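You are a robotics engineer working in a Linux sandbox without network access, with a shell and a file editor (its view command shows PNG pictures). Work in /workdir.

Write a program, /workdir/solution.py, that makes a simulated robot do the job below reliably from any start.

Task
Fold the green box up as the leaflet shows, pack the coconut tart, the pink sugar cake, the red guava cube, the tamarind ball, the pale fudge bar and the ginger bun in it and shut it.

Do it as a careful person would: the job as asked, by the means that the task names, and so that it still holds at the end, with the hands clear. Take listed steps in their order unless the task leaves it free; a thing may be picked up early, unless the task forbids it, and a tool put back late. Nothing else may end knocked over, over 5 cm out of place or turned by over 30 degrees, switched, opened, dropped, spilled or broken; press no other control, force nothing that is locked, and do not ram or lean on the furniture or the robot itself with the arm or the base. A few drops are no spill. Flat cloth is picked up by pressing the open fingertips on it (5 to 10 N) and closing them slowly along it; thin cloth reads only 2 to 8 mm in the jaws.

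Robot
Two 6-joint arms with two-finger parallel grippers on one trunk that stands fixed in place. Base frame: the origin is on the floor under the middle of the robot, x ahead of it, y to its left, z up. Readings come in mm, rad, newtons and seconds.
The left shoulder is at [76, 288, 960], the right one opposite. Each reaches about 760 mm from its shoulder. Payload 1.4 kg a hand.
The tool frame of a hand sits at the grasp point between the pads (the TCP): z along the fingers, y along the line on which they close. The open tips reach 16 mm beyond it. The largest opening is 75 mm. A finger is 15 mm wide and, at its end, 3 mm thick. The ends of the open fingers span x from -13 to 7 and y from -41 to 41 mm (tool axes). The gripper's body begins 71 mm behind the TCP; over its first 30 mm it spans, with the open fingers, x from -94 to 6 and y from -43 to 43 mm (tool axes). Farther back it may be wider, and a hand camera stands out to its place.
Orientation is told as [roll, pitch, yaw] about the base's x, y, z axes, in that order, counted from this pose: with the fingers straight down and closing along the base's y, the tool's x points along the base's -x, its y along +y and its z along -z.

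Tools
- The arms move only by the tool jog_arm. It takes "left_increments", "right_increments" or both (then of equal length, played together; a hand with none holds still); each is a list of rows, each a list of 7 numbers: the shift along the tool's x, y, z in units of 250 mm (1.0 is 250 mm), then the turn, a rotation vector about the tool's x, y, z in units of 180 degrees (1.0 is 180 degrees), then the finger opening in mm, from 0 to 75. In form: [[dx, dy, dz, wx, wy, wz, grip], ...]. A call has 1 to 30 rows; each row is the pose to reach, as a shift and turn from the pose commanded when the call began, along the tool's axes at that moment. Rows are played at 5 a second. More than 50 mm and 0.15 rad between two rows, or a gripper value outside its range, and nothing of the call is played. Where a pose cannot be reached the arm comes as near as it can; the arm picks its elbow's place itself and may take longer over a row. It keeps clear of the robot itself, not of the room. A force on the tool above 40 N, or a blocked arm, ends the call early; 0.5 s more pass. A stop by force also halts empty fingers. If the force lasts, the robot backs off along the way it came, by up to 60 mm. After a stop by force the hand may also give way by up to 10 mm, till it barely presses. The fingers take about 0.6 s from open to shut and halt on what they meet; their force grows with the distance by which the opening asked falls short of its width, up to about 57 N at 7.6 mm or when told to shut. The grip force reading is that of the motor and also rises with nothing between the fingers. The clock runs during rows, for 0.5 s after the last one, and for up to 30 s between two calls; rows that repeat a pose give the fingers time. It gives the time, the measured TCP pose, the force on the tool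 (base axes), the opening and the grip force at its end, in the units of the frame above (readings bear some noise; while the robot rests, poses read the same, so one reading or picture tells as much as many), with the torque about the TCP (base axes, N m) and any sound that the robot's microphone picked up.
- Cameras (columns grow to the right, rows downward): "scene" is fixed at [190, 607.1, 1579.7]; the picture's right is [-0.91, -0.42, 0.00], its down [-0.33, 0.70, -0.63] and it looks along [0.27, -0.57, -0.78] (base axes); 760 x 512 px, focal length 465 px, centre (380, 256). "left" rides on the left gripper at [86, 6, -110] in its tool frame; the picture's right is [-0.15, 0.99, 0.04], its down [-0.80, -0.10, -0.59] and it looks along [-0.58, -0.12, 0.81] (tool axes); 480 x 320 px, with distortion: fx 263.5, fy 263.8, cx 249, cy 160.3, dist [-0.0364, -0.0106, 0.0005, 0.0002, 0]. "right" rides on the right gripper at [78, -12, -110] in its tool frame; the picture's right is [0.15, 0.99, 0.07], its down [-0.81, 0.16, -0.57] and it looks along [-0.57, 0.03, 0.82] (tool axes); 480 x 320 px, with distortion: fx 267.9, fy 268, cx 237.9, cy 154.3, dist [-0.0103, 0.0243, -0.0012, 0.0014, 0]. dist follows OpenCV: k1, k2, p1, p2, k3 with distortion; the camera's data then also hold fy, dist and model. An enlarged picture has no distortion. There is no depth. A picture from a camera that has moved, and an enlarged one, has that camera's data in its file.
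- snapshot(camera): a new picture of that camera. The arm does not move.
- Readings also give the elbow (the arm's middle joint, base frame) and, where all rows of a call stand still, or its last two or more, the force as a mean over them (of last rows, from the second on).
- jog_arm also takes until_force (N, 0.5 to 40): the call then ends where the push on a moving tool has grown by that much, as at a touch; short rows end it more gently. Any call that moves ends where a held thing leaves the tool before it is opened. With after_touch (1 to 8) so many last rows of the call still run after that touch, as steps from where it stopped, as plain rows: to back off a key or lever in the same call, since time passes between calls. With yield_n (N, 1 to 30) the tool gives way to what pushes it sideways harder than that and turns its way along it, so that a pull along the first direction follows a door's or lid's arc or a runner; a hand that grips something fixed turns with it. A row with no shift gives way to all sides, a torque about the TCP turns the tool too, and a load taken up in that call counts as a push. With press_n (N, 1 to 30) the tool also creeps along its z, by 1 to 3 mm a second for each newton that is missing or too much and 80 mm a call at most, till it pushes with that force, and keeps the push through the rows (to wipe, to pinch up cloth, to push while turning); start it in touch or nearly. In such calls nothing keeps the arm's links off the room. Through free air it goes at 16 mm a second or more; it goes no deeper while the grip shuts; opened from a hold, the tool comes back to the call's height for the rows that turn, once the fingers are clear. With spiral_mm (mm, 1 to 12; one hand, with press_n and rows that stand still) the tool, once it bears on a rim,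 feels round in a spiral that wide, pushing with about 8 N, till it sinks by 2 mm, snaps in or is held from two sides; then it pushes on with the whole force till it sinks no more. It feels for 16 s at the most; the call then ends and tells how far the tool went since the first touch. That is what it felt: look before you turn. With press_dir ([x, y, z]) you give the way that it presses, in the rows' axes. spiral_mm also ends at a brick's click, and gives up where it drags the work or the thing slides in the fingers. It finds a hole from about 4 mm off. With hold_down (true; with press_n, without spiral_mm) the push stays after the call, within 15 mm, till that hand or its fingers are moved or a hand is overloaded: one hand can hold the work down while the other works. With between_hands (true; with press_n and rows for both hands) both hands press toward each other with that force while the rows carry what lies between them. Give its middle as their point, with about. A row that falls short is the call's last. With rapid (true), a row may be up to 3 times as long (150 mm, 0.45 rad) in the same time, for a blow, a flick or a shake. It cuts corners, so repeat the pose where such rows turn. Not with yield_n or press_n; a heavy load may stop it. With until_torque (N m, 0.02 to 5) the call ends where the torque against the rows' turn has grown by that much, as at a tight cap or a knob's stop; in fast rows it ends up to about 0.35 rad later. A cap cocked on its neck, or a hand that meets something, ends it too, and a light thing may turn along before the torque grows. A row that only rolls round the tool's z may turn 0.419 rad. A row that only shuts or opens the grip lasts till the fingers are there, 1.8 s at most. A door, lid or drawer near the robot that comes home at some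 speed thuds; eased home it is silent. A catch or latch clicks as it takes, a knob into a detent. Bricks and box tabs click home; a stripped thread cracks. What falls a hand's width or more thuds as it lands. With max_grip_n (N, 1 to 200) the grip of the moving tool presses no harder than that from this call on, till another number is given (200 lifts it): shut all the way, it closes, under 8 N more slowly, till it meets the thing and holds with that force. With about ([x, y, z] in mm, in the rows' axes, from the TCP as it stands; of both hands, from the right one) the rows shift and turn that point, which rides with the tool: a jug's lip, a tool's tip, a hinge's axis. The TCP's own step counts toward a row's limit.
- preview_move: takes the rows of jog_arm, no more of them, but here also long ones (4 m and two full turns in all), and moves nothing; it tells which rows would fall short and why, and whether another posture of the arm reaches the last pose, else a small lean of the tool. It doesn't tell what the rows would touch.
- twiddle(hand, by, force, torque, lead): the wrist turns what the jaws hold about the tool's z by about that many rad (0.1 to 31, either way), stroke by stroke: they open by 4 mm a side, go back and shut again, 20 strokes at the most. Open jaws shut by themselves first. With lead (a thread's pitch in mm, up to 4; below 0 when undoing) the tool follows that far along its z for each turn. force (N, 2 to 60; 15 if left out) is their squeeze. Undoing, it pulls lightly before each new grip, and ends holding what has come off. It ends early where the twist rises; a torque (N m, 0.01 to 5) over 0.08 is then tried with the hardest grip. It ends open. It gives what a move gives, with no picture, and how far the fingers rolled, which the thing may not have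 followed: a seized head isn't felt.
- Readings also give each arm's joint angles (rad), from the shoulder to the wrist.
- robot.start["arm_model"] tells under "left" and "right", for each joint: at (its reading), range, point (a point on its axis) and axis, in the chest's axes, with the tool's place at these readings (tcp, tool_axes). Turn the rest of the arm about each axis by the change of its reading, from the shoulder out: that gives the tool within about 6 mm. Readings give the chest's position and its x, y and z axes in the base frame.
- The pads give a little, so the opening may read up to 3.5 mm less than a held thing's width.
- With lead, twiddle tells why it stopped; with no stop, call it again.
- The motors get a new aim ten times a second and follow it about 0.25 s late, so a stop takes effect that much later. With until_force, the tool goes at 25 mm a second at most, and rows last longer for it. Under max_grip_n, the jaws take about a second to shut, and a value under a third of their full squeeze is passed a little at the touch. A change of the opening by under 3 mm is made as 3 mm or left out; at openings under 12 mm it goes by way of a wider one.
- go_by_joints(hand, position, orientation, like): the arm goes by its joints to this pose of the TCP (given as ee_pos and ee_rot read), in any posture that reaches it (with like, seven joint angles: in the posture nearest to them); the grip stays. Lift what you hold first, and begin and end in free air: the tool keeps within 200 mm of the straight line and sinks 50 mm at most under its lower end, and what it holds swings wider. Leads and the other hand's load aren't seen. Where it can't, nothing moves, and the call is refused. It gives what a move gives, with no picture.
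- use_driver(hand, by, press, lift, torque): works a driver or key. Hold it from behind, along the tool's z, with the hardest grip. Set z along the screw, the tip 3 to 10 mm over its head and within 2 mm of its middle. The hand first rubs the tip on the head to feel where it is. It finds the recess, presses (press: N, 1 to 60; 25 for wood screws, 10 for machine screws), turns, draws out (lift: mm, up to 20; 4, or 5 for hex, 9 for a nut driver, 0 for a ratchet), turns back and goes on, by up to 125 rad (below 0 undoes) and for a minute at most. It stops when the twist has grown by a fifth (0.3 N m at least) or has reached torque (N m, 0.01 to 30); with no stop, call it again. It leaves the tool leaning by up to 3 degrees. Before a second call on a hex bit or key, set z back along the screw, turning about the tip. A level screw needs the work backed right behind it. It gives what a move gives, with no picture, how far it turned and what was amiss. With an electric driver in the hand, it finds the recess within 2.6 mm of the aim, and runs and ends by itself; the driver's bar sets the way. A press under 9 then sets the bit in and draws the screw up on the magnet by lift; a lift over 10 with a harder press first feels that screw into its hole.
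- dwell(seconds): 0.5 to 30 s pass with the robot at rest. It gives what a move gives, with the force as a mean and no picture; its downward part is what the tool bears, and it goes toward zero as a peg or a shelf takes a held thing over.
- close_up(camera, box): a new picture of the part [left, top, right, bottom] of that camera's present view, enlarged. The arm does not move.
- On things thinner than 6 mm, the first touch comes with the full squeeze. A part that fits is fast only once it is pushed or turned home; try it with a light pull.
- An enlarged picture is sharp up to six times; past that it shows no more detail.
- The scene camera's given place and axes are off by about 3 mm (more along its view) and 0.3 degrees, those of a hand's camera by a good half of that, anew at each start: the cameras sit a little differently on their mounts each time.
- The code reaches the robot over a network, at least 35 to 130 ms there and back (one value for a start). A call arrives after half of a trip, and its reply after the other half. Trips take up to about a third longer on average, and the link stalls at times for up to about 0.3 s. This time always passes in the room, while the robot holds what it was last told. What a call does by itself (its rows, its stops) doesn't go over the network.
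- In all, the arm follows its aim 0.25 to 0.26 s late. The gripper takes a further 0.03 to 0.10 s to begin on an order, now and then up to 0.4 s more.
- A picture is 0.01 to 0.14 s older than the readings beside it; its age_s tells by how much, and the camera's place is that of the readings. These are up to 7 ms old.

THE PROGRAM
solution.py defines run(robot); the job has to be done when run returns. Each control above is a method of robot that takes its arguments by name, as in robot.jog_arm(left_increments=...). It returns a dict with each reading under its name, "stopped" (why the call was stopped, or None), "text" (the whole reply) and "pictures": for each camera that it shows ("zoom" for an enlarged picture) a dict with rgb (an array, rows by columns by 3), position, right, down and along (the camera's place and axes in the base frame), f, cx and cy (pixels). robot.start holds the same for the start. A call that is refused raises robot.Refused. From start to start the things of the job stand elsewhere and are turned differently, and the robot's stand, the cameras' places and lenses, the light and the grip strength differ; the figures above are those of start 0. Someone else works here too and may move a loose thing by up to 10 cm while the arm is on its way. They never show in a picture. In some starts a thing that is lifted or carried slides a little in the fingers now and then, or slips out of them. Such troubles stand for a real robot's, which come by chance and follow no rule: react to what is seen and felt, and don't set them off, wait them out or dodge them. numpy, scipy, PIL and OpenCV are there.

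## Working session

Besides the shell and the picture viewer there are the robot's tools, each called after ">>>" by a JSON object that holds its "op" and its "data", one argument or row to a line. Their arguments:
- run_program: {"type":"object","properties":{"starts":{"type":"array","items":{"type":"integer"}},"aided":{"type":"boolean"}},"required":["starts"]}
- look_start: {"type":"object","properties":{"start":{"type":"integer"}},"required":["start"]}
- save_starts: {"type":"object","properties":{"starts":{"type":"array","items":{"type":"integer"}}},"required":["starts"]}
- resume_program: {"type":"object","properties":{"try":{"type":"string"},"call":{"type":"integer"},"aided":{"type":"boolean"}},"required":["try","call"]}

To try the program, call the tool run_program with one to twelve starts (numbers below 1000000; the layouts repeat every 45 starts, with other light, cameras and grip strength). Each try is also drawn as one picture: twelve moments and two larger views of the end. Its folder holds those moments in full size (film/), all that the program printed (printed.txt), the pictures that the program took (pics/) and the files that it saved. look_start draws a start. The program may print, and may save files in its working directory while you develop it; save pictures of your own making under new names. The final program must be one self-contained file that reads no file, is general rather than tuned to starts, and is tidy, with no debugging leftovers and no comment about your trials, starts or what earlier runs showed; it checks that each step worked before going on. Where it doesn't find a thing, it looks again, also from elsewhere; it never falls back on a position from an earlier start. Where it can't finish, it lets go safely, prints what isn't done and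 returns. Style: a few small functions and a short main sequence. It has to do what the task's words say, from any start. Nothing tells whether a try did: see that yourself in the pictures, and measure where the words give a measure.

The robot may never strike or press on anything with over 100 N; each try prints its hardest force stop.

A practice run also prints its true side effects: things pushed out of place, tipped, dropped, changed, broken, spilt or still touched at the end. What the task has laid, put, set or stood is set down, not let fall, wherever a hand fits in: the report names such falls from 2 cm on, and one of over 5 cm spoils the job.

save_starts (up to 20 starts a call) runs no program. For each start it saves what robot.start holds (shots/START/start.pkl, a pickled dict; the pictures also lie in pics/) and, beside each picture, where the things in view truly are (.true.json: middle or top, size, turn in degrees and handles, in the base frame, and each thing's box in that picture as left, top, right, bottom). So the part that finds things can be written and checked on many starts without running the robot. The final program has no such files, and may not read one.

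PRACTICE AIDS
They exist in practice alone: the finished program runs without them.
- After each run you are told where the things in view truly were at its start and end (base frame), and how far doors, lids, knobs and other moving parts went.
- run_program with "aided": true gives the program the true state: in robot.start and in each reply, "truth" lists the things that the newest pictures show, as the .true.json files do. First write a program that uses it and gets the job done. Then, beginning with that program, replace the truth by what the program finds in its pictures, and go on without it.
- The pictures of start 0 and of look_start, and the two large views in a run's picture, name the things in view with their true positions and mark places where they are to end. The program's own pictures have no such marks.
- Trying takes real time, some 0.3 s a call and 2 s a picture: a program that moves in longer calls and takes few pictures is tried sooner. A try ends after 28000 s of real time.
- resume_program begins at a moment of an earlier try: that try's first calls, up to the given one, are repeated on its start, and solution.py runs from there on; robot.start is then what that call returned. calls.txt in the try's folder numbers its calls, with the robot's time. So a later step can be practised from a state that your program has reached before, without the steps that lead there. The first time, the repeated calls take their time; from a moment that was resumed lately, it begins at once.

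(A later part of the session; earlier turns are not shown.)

```bash
cd /workdir; ls src dev; wc -l src/*; cat dev/build.sh; cat src/f_pack.py
```

```text
dev:
__pycache__
an1.py
an2.py
back1.py
build.sh
cal1.pkl
cal1.py
cal2.py
close1.py
clr.py
core.py
draw.py
dry.py
dry2.py
dry3.py
dry4.py
e_fold_v1.py
ed.py
ex.py
ff.py
fing.py
fold.py
front1.py
front2.py
full.py
harness.py
keep.py
keep2.py
keep3.py
leaf.py
lg.sh
lib0.py
lib1.py
lk.py
lower1.py
lq.sh
ls.sh
main.py
main_old.py
mont.py
pack1.py
phase1.py
phase2.py
phase2b.py
phase2c.py
phase2d.py
pm.py
press1.py
r2.py
r3.py
r4.py
r5.py
r6.py
reach.py
se.py
showlook.py
showsw.py
spy_far.py
spy_lock.py
steps.py
stroke_old.py
sv.py
t1.py
t10.py
t11.py
t12.py
t13.py
t14.py
t15.py
t16.py
t17.py
t18.py
t2.pkl
t2.py
t3.py
t4.py
t5.py
t6.py
t7.py
t8.py
t9.py
top.py
tuck1.py
u.py
wg.py
wings2.py
x1.py
x10.py
x2.py
x3.py
x4.py
x5.py
x6.py
x7.py
x8.py
x9.py

src:
a_arm.py
b_see.py
c_cal.py
d_box.py
e_fold.py
f_pack.py
g_shut.py
z_main.py
  296 src/a_arm.py
  215 src/b_see.py
  111 src/c_cal.py
  113 src/d_box.py
  492 src/e_fold.py
  263 src/f_pack.py
  110 src/g_shut.py
   47 src/z_main.py
 1647 total
cat /workdir/src/[a-z]_*.py > /workdir/dev/main.py


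# ---------------------------------------------------------------- packing

# Tint is log(red / green), log(green / blue). Size and middle are those of the coloured part.
Kind = namedtuple("Kind", "tint size middle round")
KINDS = {"coconut tart": Kind((0.28, 0.5), (45, 45, 20), 10, True),
         "pink sugar cake": Kind((0.4, -0.17), (41, 35, 10), 18, False),
         "red guava cube": Kind((0.75, -0.06), (34, 32, 24), 12, False),
         "tamarind ball": Kind((0.25, 0.3), (36, 36, 27), 13, True),
         "pale fudge bar": Kind((0.11, 0.28), (46, 26, 21), 10, False),
         "ginger bun": Kind((0.33, 0.85), (48, 48, 23), 11, True)}
Sweet = namedtuple("Sweet", "name p yaw whole")
FLOOR, GENTLE = 3.5, 1
SLOTS = [(x, y) for y in (36, -23) for x in (58, 0, -58)]


def patches(chart):
    """The patches of a chart that are wide enough for a sweet, parted at their necks."""
    cores, count = ndimage.label(ndimage.distance_transform_edt(chart) > 6.5, np.ones((3, 3)))
    gap, nearest = ndimage.distance_transform_edt(cores == 0, return_indices=True)
    labels = cores[tuple(nearest)] * chart * (gap < 14)
    return [labels == label + 1 for label in range(count)]


def halves(blob, tints):
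    """The parts of a patch that has two colours."""
    colours = tints[:, blob]
    shade = ndimage.uniform_filter(np.tensordot(np.linalg.eigh(np.cov(colours))[1][:, 1], tints, 1), 3)
    lighter = shade > np.percentile(shade[blob], [12, 88]).mean()
    return patches(blob & lighter) + patches(blob & ~lighter)


def sweets_in(view, table):
    """The sweets in a view, as patches warmer than what lies around them. A whole one shows just its outline."""
    grid = np.moveaxis(np.mgrid[180:840:1.5, -680:400:1.5, :1], 0, -1)[:, :, 0]
    pixels = view.project(grid + (table + FLOOR + 12) * Z)
    clear = sample(view.clear, pixels) > 0
    red, green, blue = (np.log(sample(plane, pixels, 1) + 0.01) for plane in np.moveaxis(view.rgb, 2, 0))
    warmth = cv2.medianBlur((red - np.minimum(green, blue)) * (red > green) * clear, 3)
    warmth = ndimage.white_tophat(warmth, 45)
    chart = ndimage.binary_fill_holes(warmth > np.clip(0.36 * ndimage.maximum_filter(warmth, 13), 0.12, 0.23))
    tints = np.array([red - green, green - blue])

    def named(blob):
        tint = np.median(tints[:, blob], axis=1)
        misfit, name, p, yaw = min(matched(view, pixels[blob], tint, name, table) for name in KINDS)
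        return misfit, Sweet(name, p, yaw, misfit < 6.5 and clear[ndimage.binary_dilation(blob)].all())

    for blob in patches(chart):
        blob = ndimage.binary_opening(ndimage.binary_fill_holes(blob & (warmth > 0.52 * np.median(warmth[blob]))))
        found = [named(blob)]
        if found[0][0] > 11:  # one sweet may stand behind another
            found = [part for part in map(named, halves(blob, tints)) if part[0] < min(10, found[0][0] - 4)] or found
        yield from (sweet for misfit, sweet in found if misfit < 15)


def matched(view, spots, tint, name, table):
    """How badly a blob fits a kind of sweet, with the place and turn that fit best."""
    kind, directions = KINDS[name], polar(np.arange(0, 180, 10))
    points = view.on_level(spots, table + FLOOR + kind.middle)
    p, yaws = points.mean(0), np.arange(0, 1 if kind.round else 180, 4)
    shape = np.array(list(itertools.product(np.linspace(-1, 1, 6 if kind.round else 2), repeat=3)))
    shape = (unit(shape) if kind.round else shape) * kind.size / 2
    shadows = np.array([view.on_level(view.project(p + shape @ turn(Z, yaw).T), p[2]) for yaw in yaws])
    excess = np.ptp(points[:, :2] @ directions, axis=0) - np.ptp(shadows[..., :2] @ directions, axis=1)
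    misfits = excess.std(1) + 0.4 * np.abs(excess.mean(1))
    hue = np.log(complex(*tint) / complex(*kind.tint))
    return misfits.min() + np.hypot(3 * hue.real, 10 * hue.imag), name, p, yaws[misfits.argmin()]


def bearing(arm, point):
    return np.degrees(np.arctan2(*(point - arm.points[0])[1::-1]))


def inside(box, sweet):
    return (np.abs((sweet.p - box.place.origin) @ box.place.R)[:2] < [113, 86]).all()


def view_of(arm, target, height):
    """A picture of a point on the table from as straight above as the arm gets."""
    back = -heading(bearing(arm, target))
    ways = (gaze(arm, target, target + height * Z + gap * back, back) for gap in range(20, 400, 15))
    arm.swing(first(arm, (way for way in ways if way.p[2] > target[2] + 70)))
    return hand_view(arm)


def searching_views(right, box):
    """Views of the table from near to far, and last from the fixed camera."""
    floor = box.place.origin * Z
    for spot in ((370, -150), (480, -150), (600, -170), (690, -190), (450, -400), (590, -430),
                 (340, 10), (500, 30), (300, -200), (320, -430), (690, -420)):
        yield view_of(right, floor + [*spot, 15], 270)
    rest(right, 1.2)
    yield scene_view(right.robot, floor + list(itertools.product((270, 760), (-520, 60), [0])))


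def grasps(arm, middle, floor, least, turns=range(-90, 91, 6)):
    """Ways to hold a thing from all sides, each with the least lean that is within reach."""
    outward = bearing(arm, middle)
    for yaw in outward + np.array(turns):
        for tilt in range(least, 50, 3):
            R = turn(Z, yaw) @ turn(Y, -tilt) @ DOWN
            way = Way(middle + (floor + 0.09 * tilt - middle[2]) / R[2, 2] * R[:, 2] + 3 * R[:, 0], R, 0)
            steps = 5 * heading(outward), 60 * Z - 15 * R[:, 2]
            if all(arm.solve(way._replace(p=way.p + step)) is not None for step in steps):
                if min(way.p[0] + (R @ arm.eye)[0], way.p[0] - 100 * R[0, 0]) > 205:
                    yield yaw, tilt, way
                break


def backed(arm, way, back, up):
    return shifted(arm, way, up * Z - back * way.R[:, 2])


def pick(right, box, sweet, others, choices, tried):
    """Take a sweet lightly by two sides that are free. Gives the hand's lean, or None if it needs a new look."""
    kind, table = KINDS[sweet.name], box.place.origin[2]

    def cost(yaw, tilt, way):
        skew = 0 if kind.round else abs((yaw - sweet.yaw + 45) % 90 - 45)
        tips = way.p + np.outer([-0.5, 0.5], span(yaw) * way.R[:, 1])
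        crowded = np.maximum(0, [KINDS[other.name].size[0] / 2 + 14 - apart(tips, other.p) for other in others]).sum()
        repeated = sum(apart(way.p, old.p) < 25 and abs(way.R[:, 1] @ old.R[:, 1]) > 0.9 for old in tried)
        return tilt + skew + 4 * crowded + 12 * repeated + 0.3 * span(yaw) + 0.1 * abs(yaw - bearing(right, way.p))

    def span(yaw):
        return min(75, 20 + (kind.size[0] if kind.round else np.abs(polar(yaw - sweet.yaw + 90)) @ kind.size[:2]))

    yaw, tilt, way = min(choices, key=lambda choice: cost(*choice))
    right.swing(backed(right, way._replace(grip=75), 55, 20))
    right.settle(backed(right, way._replace(grip=75), 32, 14), 4)
    seen = min(sweets_in(hand_view(right), table), key=lambda other: apart(other.p, sweet.p), default=None)
    familiar = any(apart(way.p, old.p) < 15 for old in tried)
    tried.append(way)
    if seen and seen.whole and apart(seen.p, sweet.p) < 16:
        way = shifted(right, way, (seen.p - sweet.p) * [1, 1, 0])
    elif not familiar and not (seen and apart(seen.p, sweet.p) < 16):
        return None
    way = way._replace(grip=span(yaw))
    right.settle(backed(right, way, 30, 3), 3)
    right.settle(way, 3)
    right.grip(0, GENTLE, 1.0)
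    right.settle(backed(right, right.way, 0, 5), 2.5)  # fingers that rub on the tray or its rim do not shut
    for _ in range(4):
        width = right.width
        right.grip(0, GENTLE, 0.2)
        if width - right.width < 0.5:
            break
    return tilt


def berth(right, box, slot, tilt=0):
    """The lean and the way point for setting a sweet down in a slot, clear of the front wall."""
    least = min(tilt, 39 if slot[1] < 0 else 30)
    choices = list(grasps(right, box.place.at(*slot, CARD + 11), box.place.origin[2] + CARD + 1, least, (-12, 0, 12)))
    if not choices:
        raise Trouble("the right hand cannot reach into the box")
    return min(choices, key=lambda choice: choice[1] + 0.2 * abs(choice[0] - 55))[1:]


def put(right, way):
    right.swing(backed(right, way, 15, 55))
    right.settle(backed(right, way, 0, 32), 3)
    if right.width > 12:
        right.settle(way, 3)
    right.taken_at = None
    right.grip(right.width + 9, GENTLE)
    right.go(backed(right, right.way, 28, 8), backed(right, right.way, 32, 66))


def transfer(right, box, way):
    """Lift the held sweet and set it down. If it slips out, the hand goes up and it is looked for again."""
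    right.taken_at = right.way
    try:
        right.go(backed(right, right.way, 0, 16), backed(right, right.way, 25, 42), speed=80, wait=0.6)
        if right.width > 12:
            box.cleared.append(right.taken_at)
            put(right, way)
    except Trouble as trouble:
        if "left the tool" not in str(trouble):
            raise
        right.taken_at = None
        right.go(backed(right, right.way._replace(grip=60), 40, 35))
    right.taken_at = None
    right.grip(75, GENTLE, 0)


def packed(left, box):
    """How many sweets the left hand's camera sees in the box, and the points that they cover."""
    view = survey(left, box, (8, 8), slant=5, side=100, distance=335)
    rest(left, 0.8)
    grid = np.moveaxis(np.mgrid[-102:102:1.5, -72:90:1.5, :1], 0, -1)[:, :, 0]
    pixels = view.project(box.place.at(0, 0, 18) + grid @ box.place.R.T)
    redness = sample(np.log(view.rgb[..., 0] / view.rgb[..., 1]), pixels, 1)
    chart = sample(view.clear, pixels) & (redness > 0.25 * np.percentile(redness, 25))
    chart = ndimage.binary_opening(chart, iterations=3)
    return len(patches(chart)), grid[chart]


def loose_in(view, box, point):
    """The sweets outside the box, by their distance from a point. They lie not far from those taken before."""
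    sweets = [sweet for sweet in sweets_in(view, box.place.origin[2])
              if not inside(box, sweet) and all(apart(sweet.p, way.p) < 340 for way in box.cleared)]
    return sorted(sweets, key=lambda sweet: apart(sweet.p, point))


def sightings(right, box):
    """Loose sweets that a second look from nearby bears out, each followed by its neighbours."""
    for view in searching_views(right, box):
        for guess in loose_in(view, box, right.points[0]):
            near = loose_in(view_of(right, guess.p, 205), box, guess.p)
            if near and apart(near[0].p, guess.p) < 30:
                yield near


def draw_tray(right, box, far, *others):
    """Slide the baking tray a little nearer, with the fingertips pressed on a spot that was cleared."""
    spots = [way for way in box.cleared if way.R[2, 2] < -0.76 and all(apart(way.p, s.p) > 48 for s in (far, *others))]
    inward, step = -heading(bearing(right, far.p)), min(30, 40 - box.tray_drawn)
    if not spots or step < 6:
        raise Trouble(f"the {far.name} is out of reach")
    begin = min(spots, key=lambda way: apart(way.p, far.p + 100 * inward))._replace(grip=30)
    end, force = begin._replace(p=begin.p + step * inward), 8 * inward - 13 * Z
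    right.swing(backed(right, begin, 30, 30))
    right.settle(begin, 3)
    box.tray_drawn += step
    right.go(begin._replace(force=force), end._replace(force=force), speed=30, wait=0.4)
    right.go(end, backed(right, end, 30, 30))
    for sweet in loose_in(view_of(right, far.p, 205), box, far.p + step / 2 * inward)[:1]:
        box.tray_drawn -= np.clip(step - apart(sweet.p, far.p), -10, step - 5)  # the fingers may have slipped


def fetch(right, box, slot, tried):
    """Go for the nearest loose sweet, to bring it to a slot. Tells whether there was one."""
    floor, least, beyond = box.place.origin[2] + FLOOR, max(0, berth(right, box, slot)[0] - 6), []
    for sweet, *others in sightings(right, box):
        choices = list(grasps(right, np.r_[sweet.p[:2], floor + 11], floor + 2, least))
        if not choices:
            beyond.append([sweet, *others])
        elif sum(apart(sweet.p, old.p) < 25 for old in tried) < 4:
            tilt = pick(right, box, sweet, others, choices, tried)
            if tilt is not None:
                transfer(right, box, berth(right, box, slot, tilt)[1])
            return True
    if beyond:
        draw_tray(right, box, *min(beyond, key=lambda near: apart(near[0].p, right.points[0])))
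    return bool(beyond)


def pack(left, right, box):
    tried = []
    for _ in range(20):
        rest(right, -0.3)
        seen, covered = packed(left, box)
        box.sweets, box.covered = box.sweets + (len(covered) > box.covered + 250), len(covered)
        if box.sweets == len(KINDS):
            return
        slot = max(SLOTS, key=lambda slot: apart(covered, [*slot, 0]).min(initial=24))
        if not fetch(right, box, slot, tried):
            break
    if seen < len(KINDS):
        raise Trouble(f"only {seen} sweets are seen in the box")
```

```bash
cd /workdir; cat src/a_arm.py; cat src/z_main.py
```

```text
"""Fold the green box as the leaflet shows, pack the six sweets in it and shut it.

A model of the box, with an angle for each crease, is fitted to the pictures. It serves to calibrate
the soft arms, to aim each move and to check each step. Lengths are in mm, forces in N, and angles
in degrees except for the joints'. The near side of the box is its -x side, the far side its +x side.
"""
import copy
import functools
import itertools
import re
from collections import namedtuple

import cv2
import numpy as np
from scipy import ndimage
from scipy.optimize import least_squares
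from scipy.spatial.transform import Rotation

X, Y, Z = np.eye(3)
DOWN = np.diag([-1.0, 1.0, -1.0])
TIP = np.array([1.0, 0.0, 16.0])
JOINTS = [0, 1, 3, 4, 5, 6]
STIFFNESS = np.array([70, 70, 70, 30, 10, 10]) * 1000.0  # N mm per rad
FLEX = 0.1
TRUNK = 175, 865  # its front and its top
TABLE = 740  # the usual height, from which the measuring begins
CARD = 3.0
NEAR, FAR = -1, 1
# Points on the fingers, the gripper's body and its camera, from the fingertips.
HAND = np.array([point for part in ([(0,), (-35, 0, 35), (0, -25, -50)], [(-45,), (-40, 0, 40), (-45,)],
                                    [(-94, -45, 5), (-45, 0, 45), (-80, -115)], [(60, 100), (-20, 20), (-110, -145)])
                 for point in itertools.product(*part)])

# A place for the fingertips, with the opening, and the force that they apply
# at `lever` mm along the closing line.
Way = namedtuple("Way", "p R grip force lever", defaults=(0 * Z, 0.0))


class Trouble(Exception):
    """A step did not go as planned."""


def worked(robot, action, *arguments, **options):
    try:
        action(*arguments, **options)
    except (Trouble, robot.Refused) as trouble:
        print(f"{action.__name__}: {trouble}")
        return False
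    return True


def turn(axis, degrees):
    return cv2.Rodrigues(np.radians(degrees) * np.asarray(axis, float))[0]


def exp(vector):
    return cv2.Rodrigues(np.asarray(vector, float))[0]


def log(R):
    return Rotation.from_matrix(R).as_rotvec()


def polar(degrees):
    return np.array([np.cos(np.radians(degrees)), np.sin(np.radians(degrees))])


def unit(vectors):
    return vectors / (np.linalg.norm(vectors, axis=-1, keepdims=True) + 1e-12)


def dot(a, b):
    return (a * b).sum(-1)


def apart(a, b):
    return np.linalg.norm((a - b)[..., :2], axis=-1)


def rotated(axes, vectors):
    return np.einsum("nij,nj->ni", axes, vectors)


def in_trunk(points, margin=0):
    return (points[:, ::2] - margin < TRUNK).all(1)


def roomy(way):
    """Whether hand and wrist keep well clear of the robot's trunk."""
    return (way.p - 180 * way.R[:, 2])[0] > 210 and not in_trunk(way.p + HAND @ way.R.T, 25).any()


def camera_place(picture):
    axes = np.transpose([picture[key] for key in ("right", "down", "along")])
    return np.array(picture["position"], float), Rotation.from_matrix(axes).as_matrix()


# ---------------------------------------------------------------- the arms

class Arm:
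    """One soft arm, with its joint offsets, friction and give made up for."""

    def __init__(self, robot, name, box):
        self.robot, self.name, self.box, self.other = robot, name, box, None
        model, chest = robot.start["arm_model"][name], np.array(robot.start["chest position"])
        self.zero, self.range, self.points, self.axes = (
            np.array(model[key])[JOINTS] for key in ("at", "range", "point", "axis"))
        self.points += chest
        self.axes /= np.linalg.norm(self.axes, axis=1, keepdims=True)
        self.tool = Rotation.from_matrix(np.transpose(model["tool_axes"])).as_matrix()
        self.tip = model["tcp"] + chest + self.tool @ TIP
        eye, axes = camera_place(robot.start["pictures"][name])
        self.eye, self.eye_axes = self.tool.T @ (eye - self.tip), self.tool.T @ axes
        self.q = self.aim = self.command = self.zero
        self.offset, self.shift = np.zeros(6), np.zeros(3)
        self.lead = np.array([[-4, -25, -19, -14, -13, -13], [4, 23, 10, 15, 14, 12]]) / 1000
        self.sense, self.nudge = np.zeros((2, 6))
        self.way = Way(*self.pose(), 75)
        self.reply, self.adrift, self.taken_at, self.clicks = robot.start, False, None, 0

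    def forward(self, q):
        """Fingertip place, tool axes and Jacobian at these joint angles."""
        R, shift, axes, points = np.eye(3), self.shift, [], []
        for axis, point, angle in zip(self.axes, self.points, q - self.zero):
            axes.append(R @ axis)
            points.append(R @ point + shift)
            step = exp(axis * angle)
            shift, R = shift + R @ (point - step @ point), R @ step
        p = R @ self.tip + shift
        return p, R @ self.tool, np.vstack([np.cross(axes, p - points).T, np.transpose(axes)])

    def pose(self):
        return self.forward(self.q + self.offset)[:2]

    def solve(self, way, seed=None, margin=0.03):
        """Joint readings for a way point, or None where it is out of reach."""
        if seed is None:
            x, y, _ = way.p - 170 * way.R[:, 2] - self.points[0]
            seed = np.array([np.arctan2(y, x) * self.axes[0, 2], 0.7, 1.6, 0.5, 1.57, 0])
        q = seed
        for _ in range(40):
            p, R, J = self.forward(q + self.offset)
            error = np.r_[way.p - p, 200 * log(way.R @ R.T)]
            if np.abs(error).max() < 0.05:
                return q
            J[3:] *= 200
            step = np.linalg.solve(J.T @ J + 10 * np.eye(6), J.T @ error)
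            q = np.clip(q + step * min(1, 0.4 / np.abs(step).max()), *(self.range + [margin, -margin]).T)
        return None

    def joints(self, way, seed=None):
        q = self.solve(way, seed)
        if q is None:
            raise Trouble(f"the {self.name} hand cannot reach {np.round(way.p)}")
        return q

    def lines(self, ways, speed, count=None):
        """Joint aims, five a second, along straight lines through the way points."""
        path, a, q = [], self.way, self.aim
        for b in ways:
            twist = log(b.R @ a.R.T)
            length = max(np.linalg.norm(b.p - a.p), 150 * np.linalg.norm(twist),
                         abs(b.grip - a.grip) / 1.5, 1.5 * np.linalg.norm(b.force - a.force))
            steps = count or max(1, int(np.ceil(5 * length / speed)))
            for t in np.arange(1, steps + 1) / steps:
                p, _, grip, force, lever = (u + t * (v - u) for u, v in zip(a, b))
                way = Way(p, exp(t * twist) @ a.R, grip, force, lever)
                q = self.joints(way, q)
                path.append((q, way))
            a = b
        return path

    def go(self, *ways, speed=120, wait=0.0, **options):
        """Straight through the way points, then `wait` seconds at the last."""
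        path = self.lines(ways, speed)
        self.play(path + path[-1:] * int(5 * wait), options)

    def go_both(self, mine, others, steps):
        """Both hands in step, with so many rows for each pair of way points."""
        self.play(self.lines(mine, 0, steps), {}, self.other.lines(others, 0, steps))

    def swing(self, way):
        """Through free air by the joints, and over the box if that is in the way."""
        if self.adrift:
            self.rejoin()
        routes = []
        for lift in 0, 45, 90, 140:
            level = min(self.way.p[2], way.p[2]) + lift
            ends = [self.solve(end._replace(p=np.maximum(end.p, [-np.inf, -np.inf, level]))) for end in (self.way, way)]
            corners = [self.aim] + [q for q in ends if lift and q is not None] + [self.joints(way)]
            route = np.vstack([np.linspace(a, b, int(np.abs(b - a).max() / 0.022) + 2)[1:]
                               for a, b in zip(corners, corners[1:])])
            swept = np.vstack([p + HAND @ R.T for p, R, _ in map(self.forward, route + self.offset)])
            touches = self.box.touches(swept) + in_trunk(swept).sum()
            routes.append((touches, lift, route[::-5][::-1]))
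            if not touches:
                break
        self.play([(q, way) for q in min(routes)[2]], {})

    def settle(self, way, tolerance=2.0):
        """Go to a free way point and nudge the joints until the readings agree with it."""
        before = self.q
        self.go(way, speed=70, wait=0.4)
        for j in np.flatnonzero((self.q - before) * self.sense > 0.01):
            side = int(self.sense[j] > 0)
            self.lead[side, j] += np.clip(self.command[j] - self.q[j] - self.lead[side, j], -0.015, 0.015) / 4
        for _ in range(4):
            if np.linalg.norm(self.pose()[0] - way.p) < tolerance:
                return
            miss = np.where(np.abs(self.aim - self.q) > 0.003, self.aim - self.q, 0)
            self.nudge = np.where(miss * self.sense < 0, 0, self.nudge + np.clip(0.8 * miss, -0.015, 0.015))
            self.sense = np.where(miss, np.sign(miss), self.sense)
            self.go(way, wait=0.2)

    def commands(self, path):
        """Joint commands that lead the aims by friction and load."""
        commands, last = [], self.motor if self.way.force.any() else self.q
        previous = self.command
        for q, way in path:
            _, R, J = self.forward(q + self.offset)
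            give = J.T @ np.r_[way.force, np.cross(way.lever * R[:, 1], way.force)] / STIFFNESS
            motor = q + FLEX * give
            self.nudge = self.nudge * np.exp(-np.abs(motor - last) / 0.03)
            self.sense, last = np.clip(self.sense + (motor - last) / 0.0012, -1, 1), motor
            lead = self.lead.mean(0) + self.sense * (self.lead[1] - self.lead[0]) / 2
            command = np.clip(motor + give + lead + self.nudge, *(self.range + [0.01, -0.01]).T)
            step = J @ (command - previous)
            count = int(max(np.linalg.norm(step[:3]) / 44, np.linalg.norm(step[3:]) / 0.14)) + 1
            commands += [(c, way.grip) for c in np.linspace(previous, command, count + 1)[1:]]
            previous = command
        (self.aim, self.way), self.motor = path[-1], last
        return commands

    def rows(self, commands):
        p0, R0, _ = self.forward(self.command)
        rows = []
        for self.command, grip in commands:
            p, R, _ = self.forward(self.command)
            shift = R0.T @ (p - R @ TIP - p0) + TIP
            rows.append(np.r_[shift / 250, log(R0.T @ R) / np.pi, np.clip(grip, 0, 75)].tolist())
        return rows

    def play(self, path, options, others=None):
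        plans = {arm: arm.commands(aims) for arm, aims in ((self, path), (self.other, others)) if aims}
        length = max(map(len, plans.values()))
        for i in range(0, length, 30):
            rows = {arm.name + "_increments": arm.rows((plan + plan[-1:] * length)[i:min(i + 30, length)])
                    for arm, plan in plans.items()}
            reply = self.robot.jog_arm(**rows, **options)
            self.read(reply)
            short = re.search(".*out of reach.*", reply["text"])
            if reply["stopped"] or short:
                others = others or [(self.other.aim, self.other.way)]
                self.lose_track()
                self.other.lose_track()
                snap = re.search(r"row (\d+).*left the tool", reply["stopped"] or "")
                if "passed its limit" in (reply["stopped"] or "") and path[-1][1].force.any():
                    return  # it was meant to press
                if not snap or self.taken_at and self.shuts_on_nothing():
                    raise Trouble(reply["stopped"] or short[0])
                done = min(i + int(snap[1]), length - 1) / length  # card that snaps over is no reason to stop
                return self.play(path[int(done * len(path)):], options, others[int(done * len(others)):])

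    def shuts_on_nothing(self):
        self.read(self.robot.jog_arm(**{self.name + "_increments": [[0] * 7] * 4}))
        return self.width < 12

    def read(self, reply):
        self.clicks += reply["text"].partition("heard:")[2].partition("\n")[0].count("click")
        for arm in (self, self.other):
            arm.reply, arm.q = reply, np.array(reply[arm.name + "_joint angles"])[JOINTS]

    def lose_track(self):
        self.aim = self.command = self.q
        self.way, self.adrift = Way(*self.pose(), self.way.grip), True

    def rejoin(self):
        """Set the robot's own commanded pose anew, after a move that was cut short."""
        p, R, _ = self.forward(self.command)
        self.read(self.robot.go_by_joints(hand=self.name, position=(p - R @ TIP - self.shift).tolist(),
                                          orientation=Rotation.from_matrix(R @ DOWN).as_euler("xyz").tolist()))
        self.adrift = False

    def grip(self, opening, force=200, wait=0.6):
        self.go(self.way._replace(grip=opening), speed=999, wait=wait, max_grip_n=force)

    def step(self, vector, speed=120):
        self.go(self.way._replace(p=self.way.p + vector, force=0 * Z), speed=speed)

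    @property
    def width(self):
        return self.reply[self.name + "_gripper_width"]

    @property
    def squeeze(self):
        return self.reply[self.name + "_grasp_force"]


# ---------------------------------------------------------------- the job

STEPS = [get_bearings, sides_up, ears_in, front_wall_up, front_wall_over, back_wall_up,
         wings_up, flap_in, set_down, pack, lid_over, shut]


def let_go(arm, box):
    """Put back a held sweet, stop pressing, open the hand and draw it clear."""
    if arm.taken_at:
        worked(box.robot, put, arm, arm.taken_at)
    arm.taken_at = None
    if arm.way.p[2] < box.place.origin[2] + 150:
        worked(box.robot, arm.step, arm.pose()[0] + 2 * Z - arm.way.p, speed=60)
        worked(box.robot, release, arm, 72)
    worked(box.robot, rest, arm, 0.3)


def find_again(left, right, box):
    """Look for the box with the fixed camera, and then with the hand's."""
    moved = [name for name, i in INDEX.items() if box[name] != box.seen[4 + i]]
    worked(box.robot, overview, left, box, *moved)
    survey(left, box, (0, 170 if box["base"] > 15 else 0), *moved)


def attempt(step, left, right, box, tries=6):
    """Do a step. Where it goes wrong, let go, look at the box and begin the step anew."""
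    look = measure_lid if step is shut else find_again
    for _ in range(tries):
        if worked(box.robot, step, left, right, box):
            return True
        for arm in [left] if box["base"] > 30 else [right, left]:  # the right hand props a tipped tray
            let_go(arm, box)
        if step is not get_bearings and not any(worked(box.robot, look, left, right, box) for _ in range(2)):
            break
    return False


def run(robot):
    box = Box(robot)
    left, right = Arm(robot, "left", box), Arm(robot, "right", box)
    left.other, right.other = right, left
    undone = [step.__name__ for step in itertools.dropwhile(lambda step: attempt(step, left, right, box), STEPS)]
    for arm in left, right:
        let_go(arm, box)
    print("Not done: " + ", ".join(undone) if undone else "The box is folded, packed and shut.")
```

```bash
cd /workdir; cat src/e_fold.py
```

```text
# ---------------------------------------------------------------- folding

SIDES = "near side", "far side"
WORK_Y, ROLL_Y, LID_Y = 280, 242, 168
PACKING, CLOSING = (365, 170), (420, 205, 66)


class Crease:
    """Hand poses across one panel's crease. Tilt leans the hand the way that the panel folds."""

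    def __init__(self, place, name, along=20, slant=0):
        panel = PANELS[name]
        spot, camera = {"side": (along * Y, Y if place.yaw > -12 else -Y),
                        "wing": (212 * Y, -Y), "flap": (-25 * X, -X)}[name[-4:]]
        self.level = turn(X, slant) @ upright(camera)
        self.place, self.hinge, self.out = place, panel.hinge + spot, panel.out
        self.width = ((panel.outline - panel.hinge[:2]) @ panel.out[:2]).max()

    def way(self, u, z, tilt, grip, press=0.0, lever=0.0):
        return Way(self.place.at(*(self.hinge + u * self.out + z * Z)),
                   self.place.R @ turn(np.cross(self.out, Z), tilt) @ self.level,
                   grip, -press * Z, lever * self.level[:, 1] @ self.out)

    def straddle(self, inside, tilt, span, z=CARD, press=0.0):
        """The inner fingertip is this far inside the crease."""
        u, rise = polar(tilt) * span / 2
        return self.way(u - inside, z + rise, tilt, span, press, -span / 2)

    def outer(self, u, z, tilt, span):
        """The outer fingertip is this far outside the crease."""
        return self.way(*([u, z] - polar(tilt) * span / 2), tilt, span)

    def pinch(self, angle, radius, grip=0.0, z=2.0):
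        u, rise = radius * polar(angle)
        return self.way(u, z + rise, angle - 90, grip)


def most(arm, way_at, values):
    """The first of the values whose way point is within reach."""
    for value in values:
        if arm.solve(way_at(value)) is not None:
            return value
    raise Trouble(f"the {arm.name} hand cannot reach its work")


def sprung(angle):
    """Where a crease comes to rest after it was held at an angle."""
    return max(0, min(0.59 * angle, angle - 14))


def stroke(arm, crease, rest):
    """Pin the card with one fingertip and lever the panel's edge up with the other."""
    inside = 69 - crease.width * polar(rest)[0]
    land = crease.straddle(inside, -6, 75, z=7, press=4)
    arm.go(crease.straddle(inside, -6, 75, z=40))
    arm.settle(crease.straddle(inside, -6, 75, z=22))
    arm.go(land._replace(force=0 * Z), land._replace(lever=-land.lever),
           crease.straddle(inside, -3.5, 75, press=27)._replace(lever=0.3 * land.lever), speed=30)
    arm.grip(0, 19, 1.0)
    way = crease.straddle(min(inside, inside + arm.width - 67), 10, arm.width)
    arm.go(way._replace(grip=0, force=-27 * (Z + 0.2 * crease.place.R @ crease.out)), speed=40, wait=4)
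    arm.grip(75)
    arm.go(arm.way._replace(force=0 * Z), crease.straddle(inside, 0, 75, z=45))


def catch(arm, crease, rest):
    """Take a raised panel by its faces. Gives the radius at which it is held."""
    edge, top = crease.width * polar(rest)
    tilt = most(arm, lambda t: crease.outer(edge + 20, 4, t - 3, 50), range(int(np.clip(rest - 60, -25, 0)), 10, 3))
    z = max(0, 4 + 30 * polar(tilt)[1], top - 30)
    low, held = crease.outer(max(edge - 7, 7), z, tilt, 13), crease.pinch(90 + tilt, crease.width - top + z - 4)
    arm.swing(crease.outer(edge + 20, top + 35, tilt, 55))
    arm.settle(crease.outer(edge + 16, z + 8, tilt, 55))
    press = -np.interp(apart(low.p, arm.points[0]), [200, 340], [0, 9]) * Z * (rest < 45)  # a bent arm is stiff
    arm.go(crease.outer(edge + 8, z, tilt, 48), crease.outer(max(edge - 2, 14), z, tilt, 32)._replace(force=press),
           crease.outer(max(edge - 4, 14), z + 2, tilt, 22)._replace(force=press),
           low._replace(force=0.7 * press), speed=35, max_grip_n=200)
    arm.grip(0, wait=0)
    arm.go(held, speed=60, wait=0.6)
    if not 1 < arm.width < 7:
        raise Trouble("the fingers missed the panel")
    return (arm.pose()[0][2] - crease.place.origin[2] - 2) / polar(tilt)[0]


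def inspect(arm, box, name):
    """Measure a panel from above its crease."""
    crease = Crease(box.place, name)
    measure(arm, box, first(arm, (crease.straddle(inside, 0, 75, z=100) for inside in (55, 75, 95))), name)
    return Crease(box.place, name)


def fold_up(arm, box, name, angle, enough, goal):
    """Raise a panel off the table, carry the box to a place by it, bend it to an angle and let it spring back."""
    crease = inspect(arm, box, name)
    for strokes in range(9):
        if box[name] > 23 - 1.3 * strokes:
            break
        stroke(arm, crease, box[name])
        box[name] += 0.3 * (28 - box[name])
        crease = inspect(arm, box, name)
    for _ in range(2):
        if box[name] < enough:
            radius = catch(arm, crease, box[name])
            arm.go(crease.pinch(90, radius), speed=80)
            box[name] = max(box[name], sprung(84))
            carry(arm, box, goal)
            crease.place = goal
            angle = most(arm, lambda a: crease.pinch(a + 3, radius), range(angle, 80, -1))
            box[name] = sprung(angle)
            arc = [crease.pinch(a, radius) for a in np.linspace(88, angle, 4)]
            arm.go(*arc, speed=70, wait=10)
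            arm.go(*arc[::-1], speed=100)
            arm.settle(arc[0], 4)
            arm.grip(60)
            arm.go(crease.pinch(88, 80, 60))
            crease, angle = inspect(arm, box, name), angle + 5
    if box[name] < enough - 8:
        raise Trouble(f"the {name} stands at only {box[name]:.0f} degrees")


def carry(arm, box, goal):
    """Slide the held box to a place. It is drawn clear of the things beside and behind it before it is turned."""
    start, way = box.place, arm.way
    gap = goal.at(*MIDDLE) - start.at(*MIDDLE)
    via = start._replace(origin=start.origin + [min(gap[0], -0.3 * abs(start.yaw)), max(gap[1], 0), 0])
    ways = []
    for share in np.linspace(0, 1, 2 + int(abs(goal.yaw - start.yaw) / 15)):
        place = via.toward(goal, share)
        R = place.R @ start.R.T
        ways.append(way._replace(p=place.origin + R @ (way.p - start.origin) + 2 * Z, R=R @ way.R))
    arm.go(*ways, speed=80)
    if arm.width < 1:
        raise Trouble("the box slipped out")
    box.place = goal


def drag(arm, box, goal, spot):
    """Slide the box to a place, without turning it, with the open fingertips pressed on a spot."""
    start, box.place = box.place, goal._replace(yaw=box.place.yaw)
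    begin = Way(start.at(*spot, CARD), DOWN, 75)
    end = begin._replace(p=begin.p + (goal.origin - start.origin) * [1, 1.3, 0])  # the fingers slip sideways
    hold_down(arm, begin, 10)
    force = 4 * unit(end.p - begin.p) - 10 * Z
    arm.go(begin._replace(force=force), end._replace(force=force), speed=70, wait=0.4)
    arm.go(end._replace(force=-6 * Z), end, end._replace(p=end.p + 50 * Z), speed=80)


def bring(arm, box, goal, tolerance=10):
    """Move the box, by a standing side if it has one, until it is seen at the place."""
    for _ in range(6):
        place = box.place
        walls = [name for name in SIDES[::-1] if box[name] > 60 and box["base"] < 15
                 and arm.solve(Crease(place, name).pinch(box[name], 80)) is not None]
        square = not walls or abs(place.yaw - goal.yaw) < tolerance / 2
        if square and apart(place.origin, goal.origin) < tolerance:
            return
        if walls:
            pinch(arm, Crease(place, walls[0], -10).pinch(box[walls[0]], 27), 38)
            carry(arm, box, goal)
            arm.settle(arm.way._replace(p=arm.way.p - 2 * Z), 3)
            release(arm, 38)
        else:
            spots = [(0, 200)] + [(0, 20), (-60, 60), (60, 60)] * int(box["base"] < 15)
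            drag(arm, box, goal, min(spots, key=lambda spot: np.linalg.norm(place.at(*spot)[:2] - [390, 300])))
        survey(arm, box, (0, 170 if box["base"] > 15 else 20))
        tolerance += 2
    raise Trouble("the box does not slide into place")


def workable(arm, box, name):
    crease = Crease(box.place, name)
    return crease.outer(55, 0, 0, 0).p[0] > 242 and arm.solve(crease.outer(70, 40, -8, 55), margin=0.08) is not None


def sides_up(left, right, box):
    survey(left, box, (0, 20), *SIDES)
    for name in sorted(SIDES, key=lambda name: not workable(left, box, name)):
        lift_x, bend_x, enough = (412, 382, 79) if name == "near side" else (372, 393, 86)
        if box[name] < enough:
            if not workable(left, box, name):
                bring(left, box, box.place.moved(lift_x, WORK_Y))
            fold_up(left, box, name, 154, enough, box.place.moved(bend_x, WORK_Y))


def lean(direction, tilt):
    """Tool axes with the fingers leaning toward a direction, one above the other."""
    across = np.cross(heading(direction), Z)
    return turn(across, tilt) @ upright(-across)


def drawn_back(way, distance, upward=0):
    return way._replace(p=way.p + distance * unit(upward * Z - way.R[:, 2]), force=0 * Z)


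def clear_of(arm, way):
    """The way point drawn well back along the fingers, or as nearly so as the arm reaches."""
    ways = (drawn_back(way, distance, upward) for distance in (78, 60, 45, 25) for upward in (0, 2))
    return next((back for back in ways if arm.solve(back, margin=0.05) is not None), way)


def pinch(arm, way, opening, thickness=(1, 5), force=200):
    """Come down along the fingers onto a standing wall and take hold of it."""
    way = way._replace(grip=opening)
    arm.swing(clear_of(arm, way))
    arm.settle(drawn_back(way, 32), 3)
    arm.settle(way, 3)
    arm.grip(0, force, 0.8)
    if not thickness[0] < arm.width < thickness[1]:
        raise Trouble("the fingers missed the card")


def release(arm, opening=40):
    """Open, and draw back along the fingers."""
    arm.grip(opening)
    arm.go(clear_of(arm, arm.way))


def hold_down(arm, way, force):
    arm.swing(way._replace(p=way.p + 75 * Z))
    arm.settle(way._replace(p=way.p + 14 * Z), 4)
    arm.go(way, way._replace(force=-force * Z), speed=30)


def stand_by(right, box):
    """The right hand waits in front of the box."""
    right.swing(Way(box.place.origin * Z + [340, min(box.place.origin[1] - 290, -40), 170], lean(80, 45), 0))


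def ear_in(left, box, name):
    side, end = np.sign(PANELS[name].outline[0])
    place, wall = box.place, 106.5 + 29 * polar(box[PANELS[name].parent])[0]

    def way(angle, x=108.5):
        along = heading(end * (90 + side * angle))
        return Way(place.at(*(35 * along + [side * x, end * 78, 29])), upright(side * place.R @ along), 0)

    angles = np.linspace(max(box[name], 0), 150, 11)
    pinch(left, way(angles[0], wall + 2), 50)
    left.go(*map(way, angles), speed=130, wait=8)
    if left.width < 1:
        raise Trouble(f"the {name} slipped out")
    box[name] = box.seen[4 + INDEX[name]] = 88
    left.go(way(120), way(88), speed=130)
    release(left, 30)


def ears_in(left, right, box):
    bring(left, box, box.place.moved(388, WORK_Y))
    for side, which in (NEAR, "near "), (FAR, "far "):
        ears = [which + "front ear", which + "back ear"]
        if min(box[ear] for ear in ears) < 70:
            stand_by(right, box)
            hold_down(right, Way(box.place.at(-side * 76, -160, CARD), lean(box.place.yaw + 88, 45), 0), 10)
            for ear in ears:
                if box[ear] < 70:
                    ear_in(left, box, ear)
            right.step(70 * Z)
            stand_by(right, box)
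        survey(left, box, (35 + side * 85, 0))


def pitched(place, way, angle):
    """The way point turned up about the crease between base and back wall."""
    R, pivot = turn(place.R @ X, -angle), place.at(0, 81.5)
    return way._replace(p=pivot + R @ (way.p - pivot), R=R @ way.R)


def at_front(place, x, u, z, tilt, grip=0, aim=88):
    """The right hand's upper fingertip, `u` outside the front crease."""
    R = lean(place.yaw + aim, tilt)
    return Way(place.at(x, -81.5 - u, z) - grip / 2 * R[:, 1], R, grip, 0 * Z, grip / 2)


def under_rim(place, x, front, top, inner, tilt, **hand):
    """The fingertip on the outside of the inner wall, with the way to push as its force."""
    slope = front + top + inner
    rim = [0, CARD / 2] + 42.5 * polar(front) + 7.3 * polar(front + top) + 41 * polar(slope)
    touch = max(slope, 105 - tilt)
    way = at_front(place, x, *(rim - 15 * polar(touch) + 3 * polar(touch - 90)), tilt, **hand)
    return way._replace(force=place.R @ [0, *polar(90 - slope)])


def follow(arm, way_at, keys, limit, ahead=4):
    """Push along a path through these keys, with the force raised until the card gives way."""
    path = [way_at(*key) for a, b in zip(keys, keys[1:])
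            for key in np.linspace(a, b, int(np.linalg.norm(way_at(*a).p - way_at(*b).p) / 2), endpoint=False)]
    points, here, aside, push = np.array([way.p for way in path]), 0, 0 * Z, 1.5
    arm.go(path[0]._replace(force=0 * Z), speed=50)
    for _ in range(len(path) + 20):
        aim, normal = path[min(here + ahead, len(path) - 1)], path[here].force
        aside = aside - normal * (aside @ normal)
        arm.go(aim._replace(force=push * normal + aside), speed=60)
        p = arm.pose()[0]
        here = int(np.linalg.norm(points - p, axis=1).argmin())
        if here >= len(path) - 2:
            return
        aside = np.clip(aside + 0.08 * (points[here] - p), -9, 9)
        push = np.clip(push + 0.17 * (aim.p - p) @ normal, 0, limit)
    raise Trouble("the card does not give way")


FRONT = "front", "top", "inner"
LOCKED = 90, 81, 98, 90, 90


def front_wall_up(left, right, box):
    """Tip the box so that a finger gets under the front wall, and bend that up."""
    if box["front"] > 20:
        return
    bring(left, box, box.place.moved(388, WORK_Y), tolerance=12)
    place = box.place
    wall = Crease(place, "near side", 35).pinch
    pinch(left, wall(box["near side"], 16), 45)
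    left.go(*(pitched(place, wall(90, 16), angle) for angle in (0, 8, 19)), speed=60)
    right.swing(at_front(place, -30, 140, 65, 50, aim=80))
    right.settle(at_front(place, -30, 110, 25, 50, aim=80), 4)
    right.go(under_rim(place, -30, 24, 7, 6, 50, aim=80)._replace(force=0 * Z), speed=60)
    left.go(pitched(place, wall(90, 16), 8), wall(box["near side"], 16)._replace(force=-3 * Z), speed=40)
    follow(right, lambda *key: under_rim(place, -30, *key, aim=80), [(26, 7, 6, 50), (72, 7, 6, 50)], 9, ahead=6)
    right.go(right.way, wait=6)
    box["front"] = 33
    right.go(under_rim(place, -30, 50, 2, 2, 50, aim=80)._replace(force=0 * Z),
             at_front(place, -30, 90, 35, 50, aim=80), at_front(place, -30, 120, 60, 50, aim=80), speed=60)
    stand_by(right, box)
    carry(left, box, place.moved(388, ROLL_Y))
    release(left, 45)
    survey(left, box, (0, -60), "front")
    if box["front"] < 20:
        raise Trouble("the front wall lies flat again")


def roll_keys(box, *keys):
    """Angles of the front creases from where they are now through these, each with the hand's tilt."""
    keys, rolled = np.array(keys), np.maximum(keys, [box[name] for name in FRONT] + [0])
    rolled[:, 3] = np.interp(rolled[:, :3].sum(1), keys[:, :3].sum(1), keys[:, 3])
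    return rolled


def astride(place, u, z, tilt, grip, force):
    """The right hand's fingers on both sides of the front wall, pressing down."""
    return at_front(place, -65, u, z, tilt, grip, aim=90)._replace(force=-force * Z)


def roll_over(right, box):
    """Push the front wall up against the ears, and its top over them."""
    def rim(*key):
        return under_rim(box.place, -65, *key, grip=np.interp(key[3], [42, 54], [40, 10]), aim=90)

    keys = roll_keys(box, (0, 0, 0, 54), (65, 6, 5, 45), (91, 7, 6, 36), (95, 45, 10, 33), (95, 72, 10, 32))
    begin = rim(*keys[0])._replace(force=0 * Z)
    right.swing(begin._replace(p=begin.p + box.place.R @ [0, -30, 25]))
    right.settle(begin._replace(p=begin.p + box.place.R @ [0, -14, 4]), 4)
    follow(right, rim, keys, 14)
    right.go(right.way._replace(force=right.way.force * [0.3, 0.3, 1]), speed=30)
    box["front"], box["top"], box["inner"], right.clicks = 52, 55, 55, 0


def roll_down(right, box):
    """Press on the inner wall until it sinks into the box."""
    for force in range(4, 22, 2):
        right.go(astride(box.place, -36, 40, 29, 40, force), speed=10, wait=0.4)
        if right.pose()[0][2] < box.place.origin[2] + 13:
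            return


def clasp(right, box, force):
    """Shut the fingers on the outer and the inner wall."""
    way = functools.partial(astride, box.place)
    tilt = most(right, lambda tilt: way(-25, 30, tilt, 30, 0), range(6, 20))
    right.go(way(-29, 25, tilt + 5, 35, force), way(-20, 22, tilt, 25, 0.7 * force), way(-4, 22, tilt, 0, 0),
             speed=15, wait=1, max_grip_n=200)


def lock_tabs(right, box):
    """Draw the box near enough to hold its front wall upright, and work the tabs into their slots."""
    box.place = box.place.moved(385, LID_Y)
    way = functools.partial(astride, box.place)
    z = right.pose()[0][2] - box.place.origin[2] + 2
    right.go(way(-4, z, -3, 0, 0), speed=50, wait=1)
    for squeeze, force in (20, 22), (28, 28), (36, 33), (24, 28):
        if right.clicks < 2:
            right.go(way(-4, 16, 0, 0, 0), speed=40, wait=0.4)
            right.go(way(-10, 14, 0, 13, 0), speed=60, wait=0.4, max_grip_n=200)
            right.settle(way(-10, 27, 0, 13, 0), 3)
            right.go(way(-4, 27, 0, 0, 0), speed=999, wait=0.8)
            right.go(way(-4, 27, 0, 0, force), speed=25, wait=1.6, max_grip_n=squeeze)
    right.go(way(-4, 16, 0, 0, 0), speed=40, wait=0.4)
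    right.go(way(-10, 16, 0, 12, 0), speed=999)
    right.go(way(-46, 22, 0, 72, 0), speed=30, max_grip_n=200)
    release(right, 72)


def front_wall_over(left, right, box):
    if box["front"] < 80:
        bring(left, box, box.place.moved(388, ROLL_Y), tolerance=14)
        walls = (Crease(box.place, "near side", 42, slant).pinch for slant in range(-30, -15, 2))
        wall, straight = most(left, lambda wall: drawn_back(wall(box["near side"], 20), 40), walls), box["inner"] < 35
        pinch(left, wall(box["near side"], 20), 40)
        left.go(wall(91, 20), wall(91, 20)._replace(force=-15 * Z), speed=30)
        roll_over(right, box)
        left.go(wall(89, 20), speed=30)
        release(left)  # a side that is held keeps the top from folding fully
        if straight:
            roll_down(right, box)
        clasp(right, box, 12 * straight)
    else:
        rest(left, 0.6)
        pinch(right, astride(box.place, -4, 20, 0, 0, 0), 45, thickness=(6, 14))
    box.seen = box.state.copy()
    box["front"], box["top"], box["inner"], box["near side"], box["far side"] = LOCKED
    lock_tabs(right, box)
    stand_by(right, box)
    view = survey(left, box, (0, -60), *FRONT, *SIDES)
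    if box["front"] < 80 or not right.clicks:
        raise Trouble("the tabs do not hold")
    box["front"], box["top"], box["inner"], box["near side"], box["far side"] = LOCKED
    worked(box.robot, box.look, view)


def prop(place, angle, back=0):
    """The right hand's fingers under the tipped base."""
    y, z = 125 * polar(angle)
    return Way(place.at(-25, 81.5 - y - back, z - 4), lean(place.yaw + 75, 68), 0)


def back_wall_up(left, right, box):
    """Tip the tray up against its lid, which stays on the table, and prop it there."""
    def way(place, angle, lift=0.0):
        hold = pitched(place, Way(place.at(0, -77.8, 18), place.R @ turn(Y, -22) @ DOWN, 0), angle)
        return hold._replace(p=hold.p + lift * Z)

    if box["base"] > 30:
        return
    pinch(left, way(box.place, 0), 45, thickness=(6, 12))
    left.go(way(box.place, 0, 3), way(box.place.moved(385, LID_Y), 0, 3), speed=80)
    place = box.place = box.place.moved(385, LID_Y)
    angle = most(left, lambda a: way(place, a + 3), range(90, 50, -2))
    left.go(*(way(place, a) for a in np.linspace(0, angle, 9)), wait=4)
    right.swing(prop(place, 47, back=90))
    right.settle(prop(place, 47), 3)
    left.go(*(way(place, a) for a in np.linspace(angle, 49, 4)))
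    box["base"], box["back"] = 45, 0
    release(left, 45)
    survey(left, box, (0, 170), "base")
    if box["base"] < 30:
        raise Trouble("the tray does not stay tipped")


def wings_up(left, right, box):
    for name, x in ("far wing", 385), ("near wing", 425):
        if box[name] < 42:
            if not workable(left, box, name):
                bring(left, box, box.place.moved(x, LID_Y))
            fold_up(left, box, name, 92, 45, box.place.moved(810 - x, LID_Y))


def flap_in(left, right, box):
    """Fold the lid's flap over, and press its crease flat so that it stays in."""
    if box["flap"] > 88:
        return
    fold_up(left, box, "flap", 140, 76, box.place.moved(385, LID_Y))
    way = functools.partial(Crease(box.place, "flap").straddle, 48, 20)
    left.swing(way(70, z=60))
    left.settle(way(70, z=15), 3)
    left.go(way(70), way(70, press=18), speed=30)
    left.go(way(21, press=18), speed=20, wait=6, max_grip_n=200)
    left.go(way(70, press=18), speed=30)
    left.go(way(70), way(70, z=60))
    box["flap"] = 98
    survey(left, box, (0, 240), "flap")
    if box["flap"] < 88:
        raise Trouble("the flap does not stay in")


def set_down(left, right, box):
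    """Lift the lid by its flap, so that the tray sinks onto the table."""
    def way(place, angle):
        return pitched(place, Crease(place, "flap").pinch(box["flap"], 22), -angle)

    if box["base"] > 15:
        pinch(left, way(box.place, 0), 45)
        right.step(-140 * box.place.R @ Y)
        left.go(*(way(box.place, angle) for angle in (15, 30, 40)), speed=80)
        box.place, box["base"], box["back"] = box.place.moved(*PACKING), 0, 37
        left.go(way(box.place, 40))
        release(left, 45)
    stand_by(right, box)
    survey(left, box, (0, 20), "back")
    if box["back"] < 25:
        raise Trouble("the back wall does not stay up")
```

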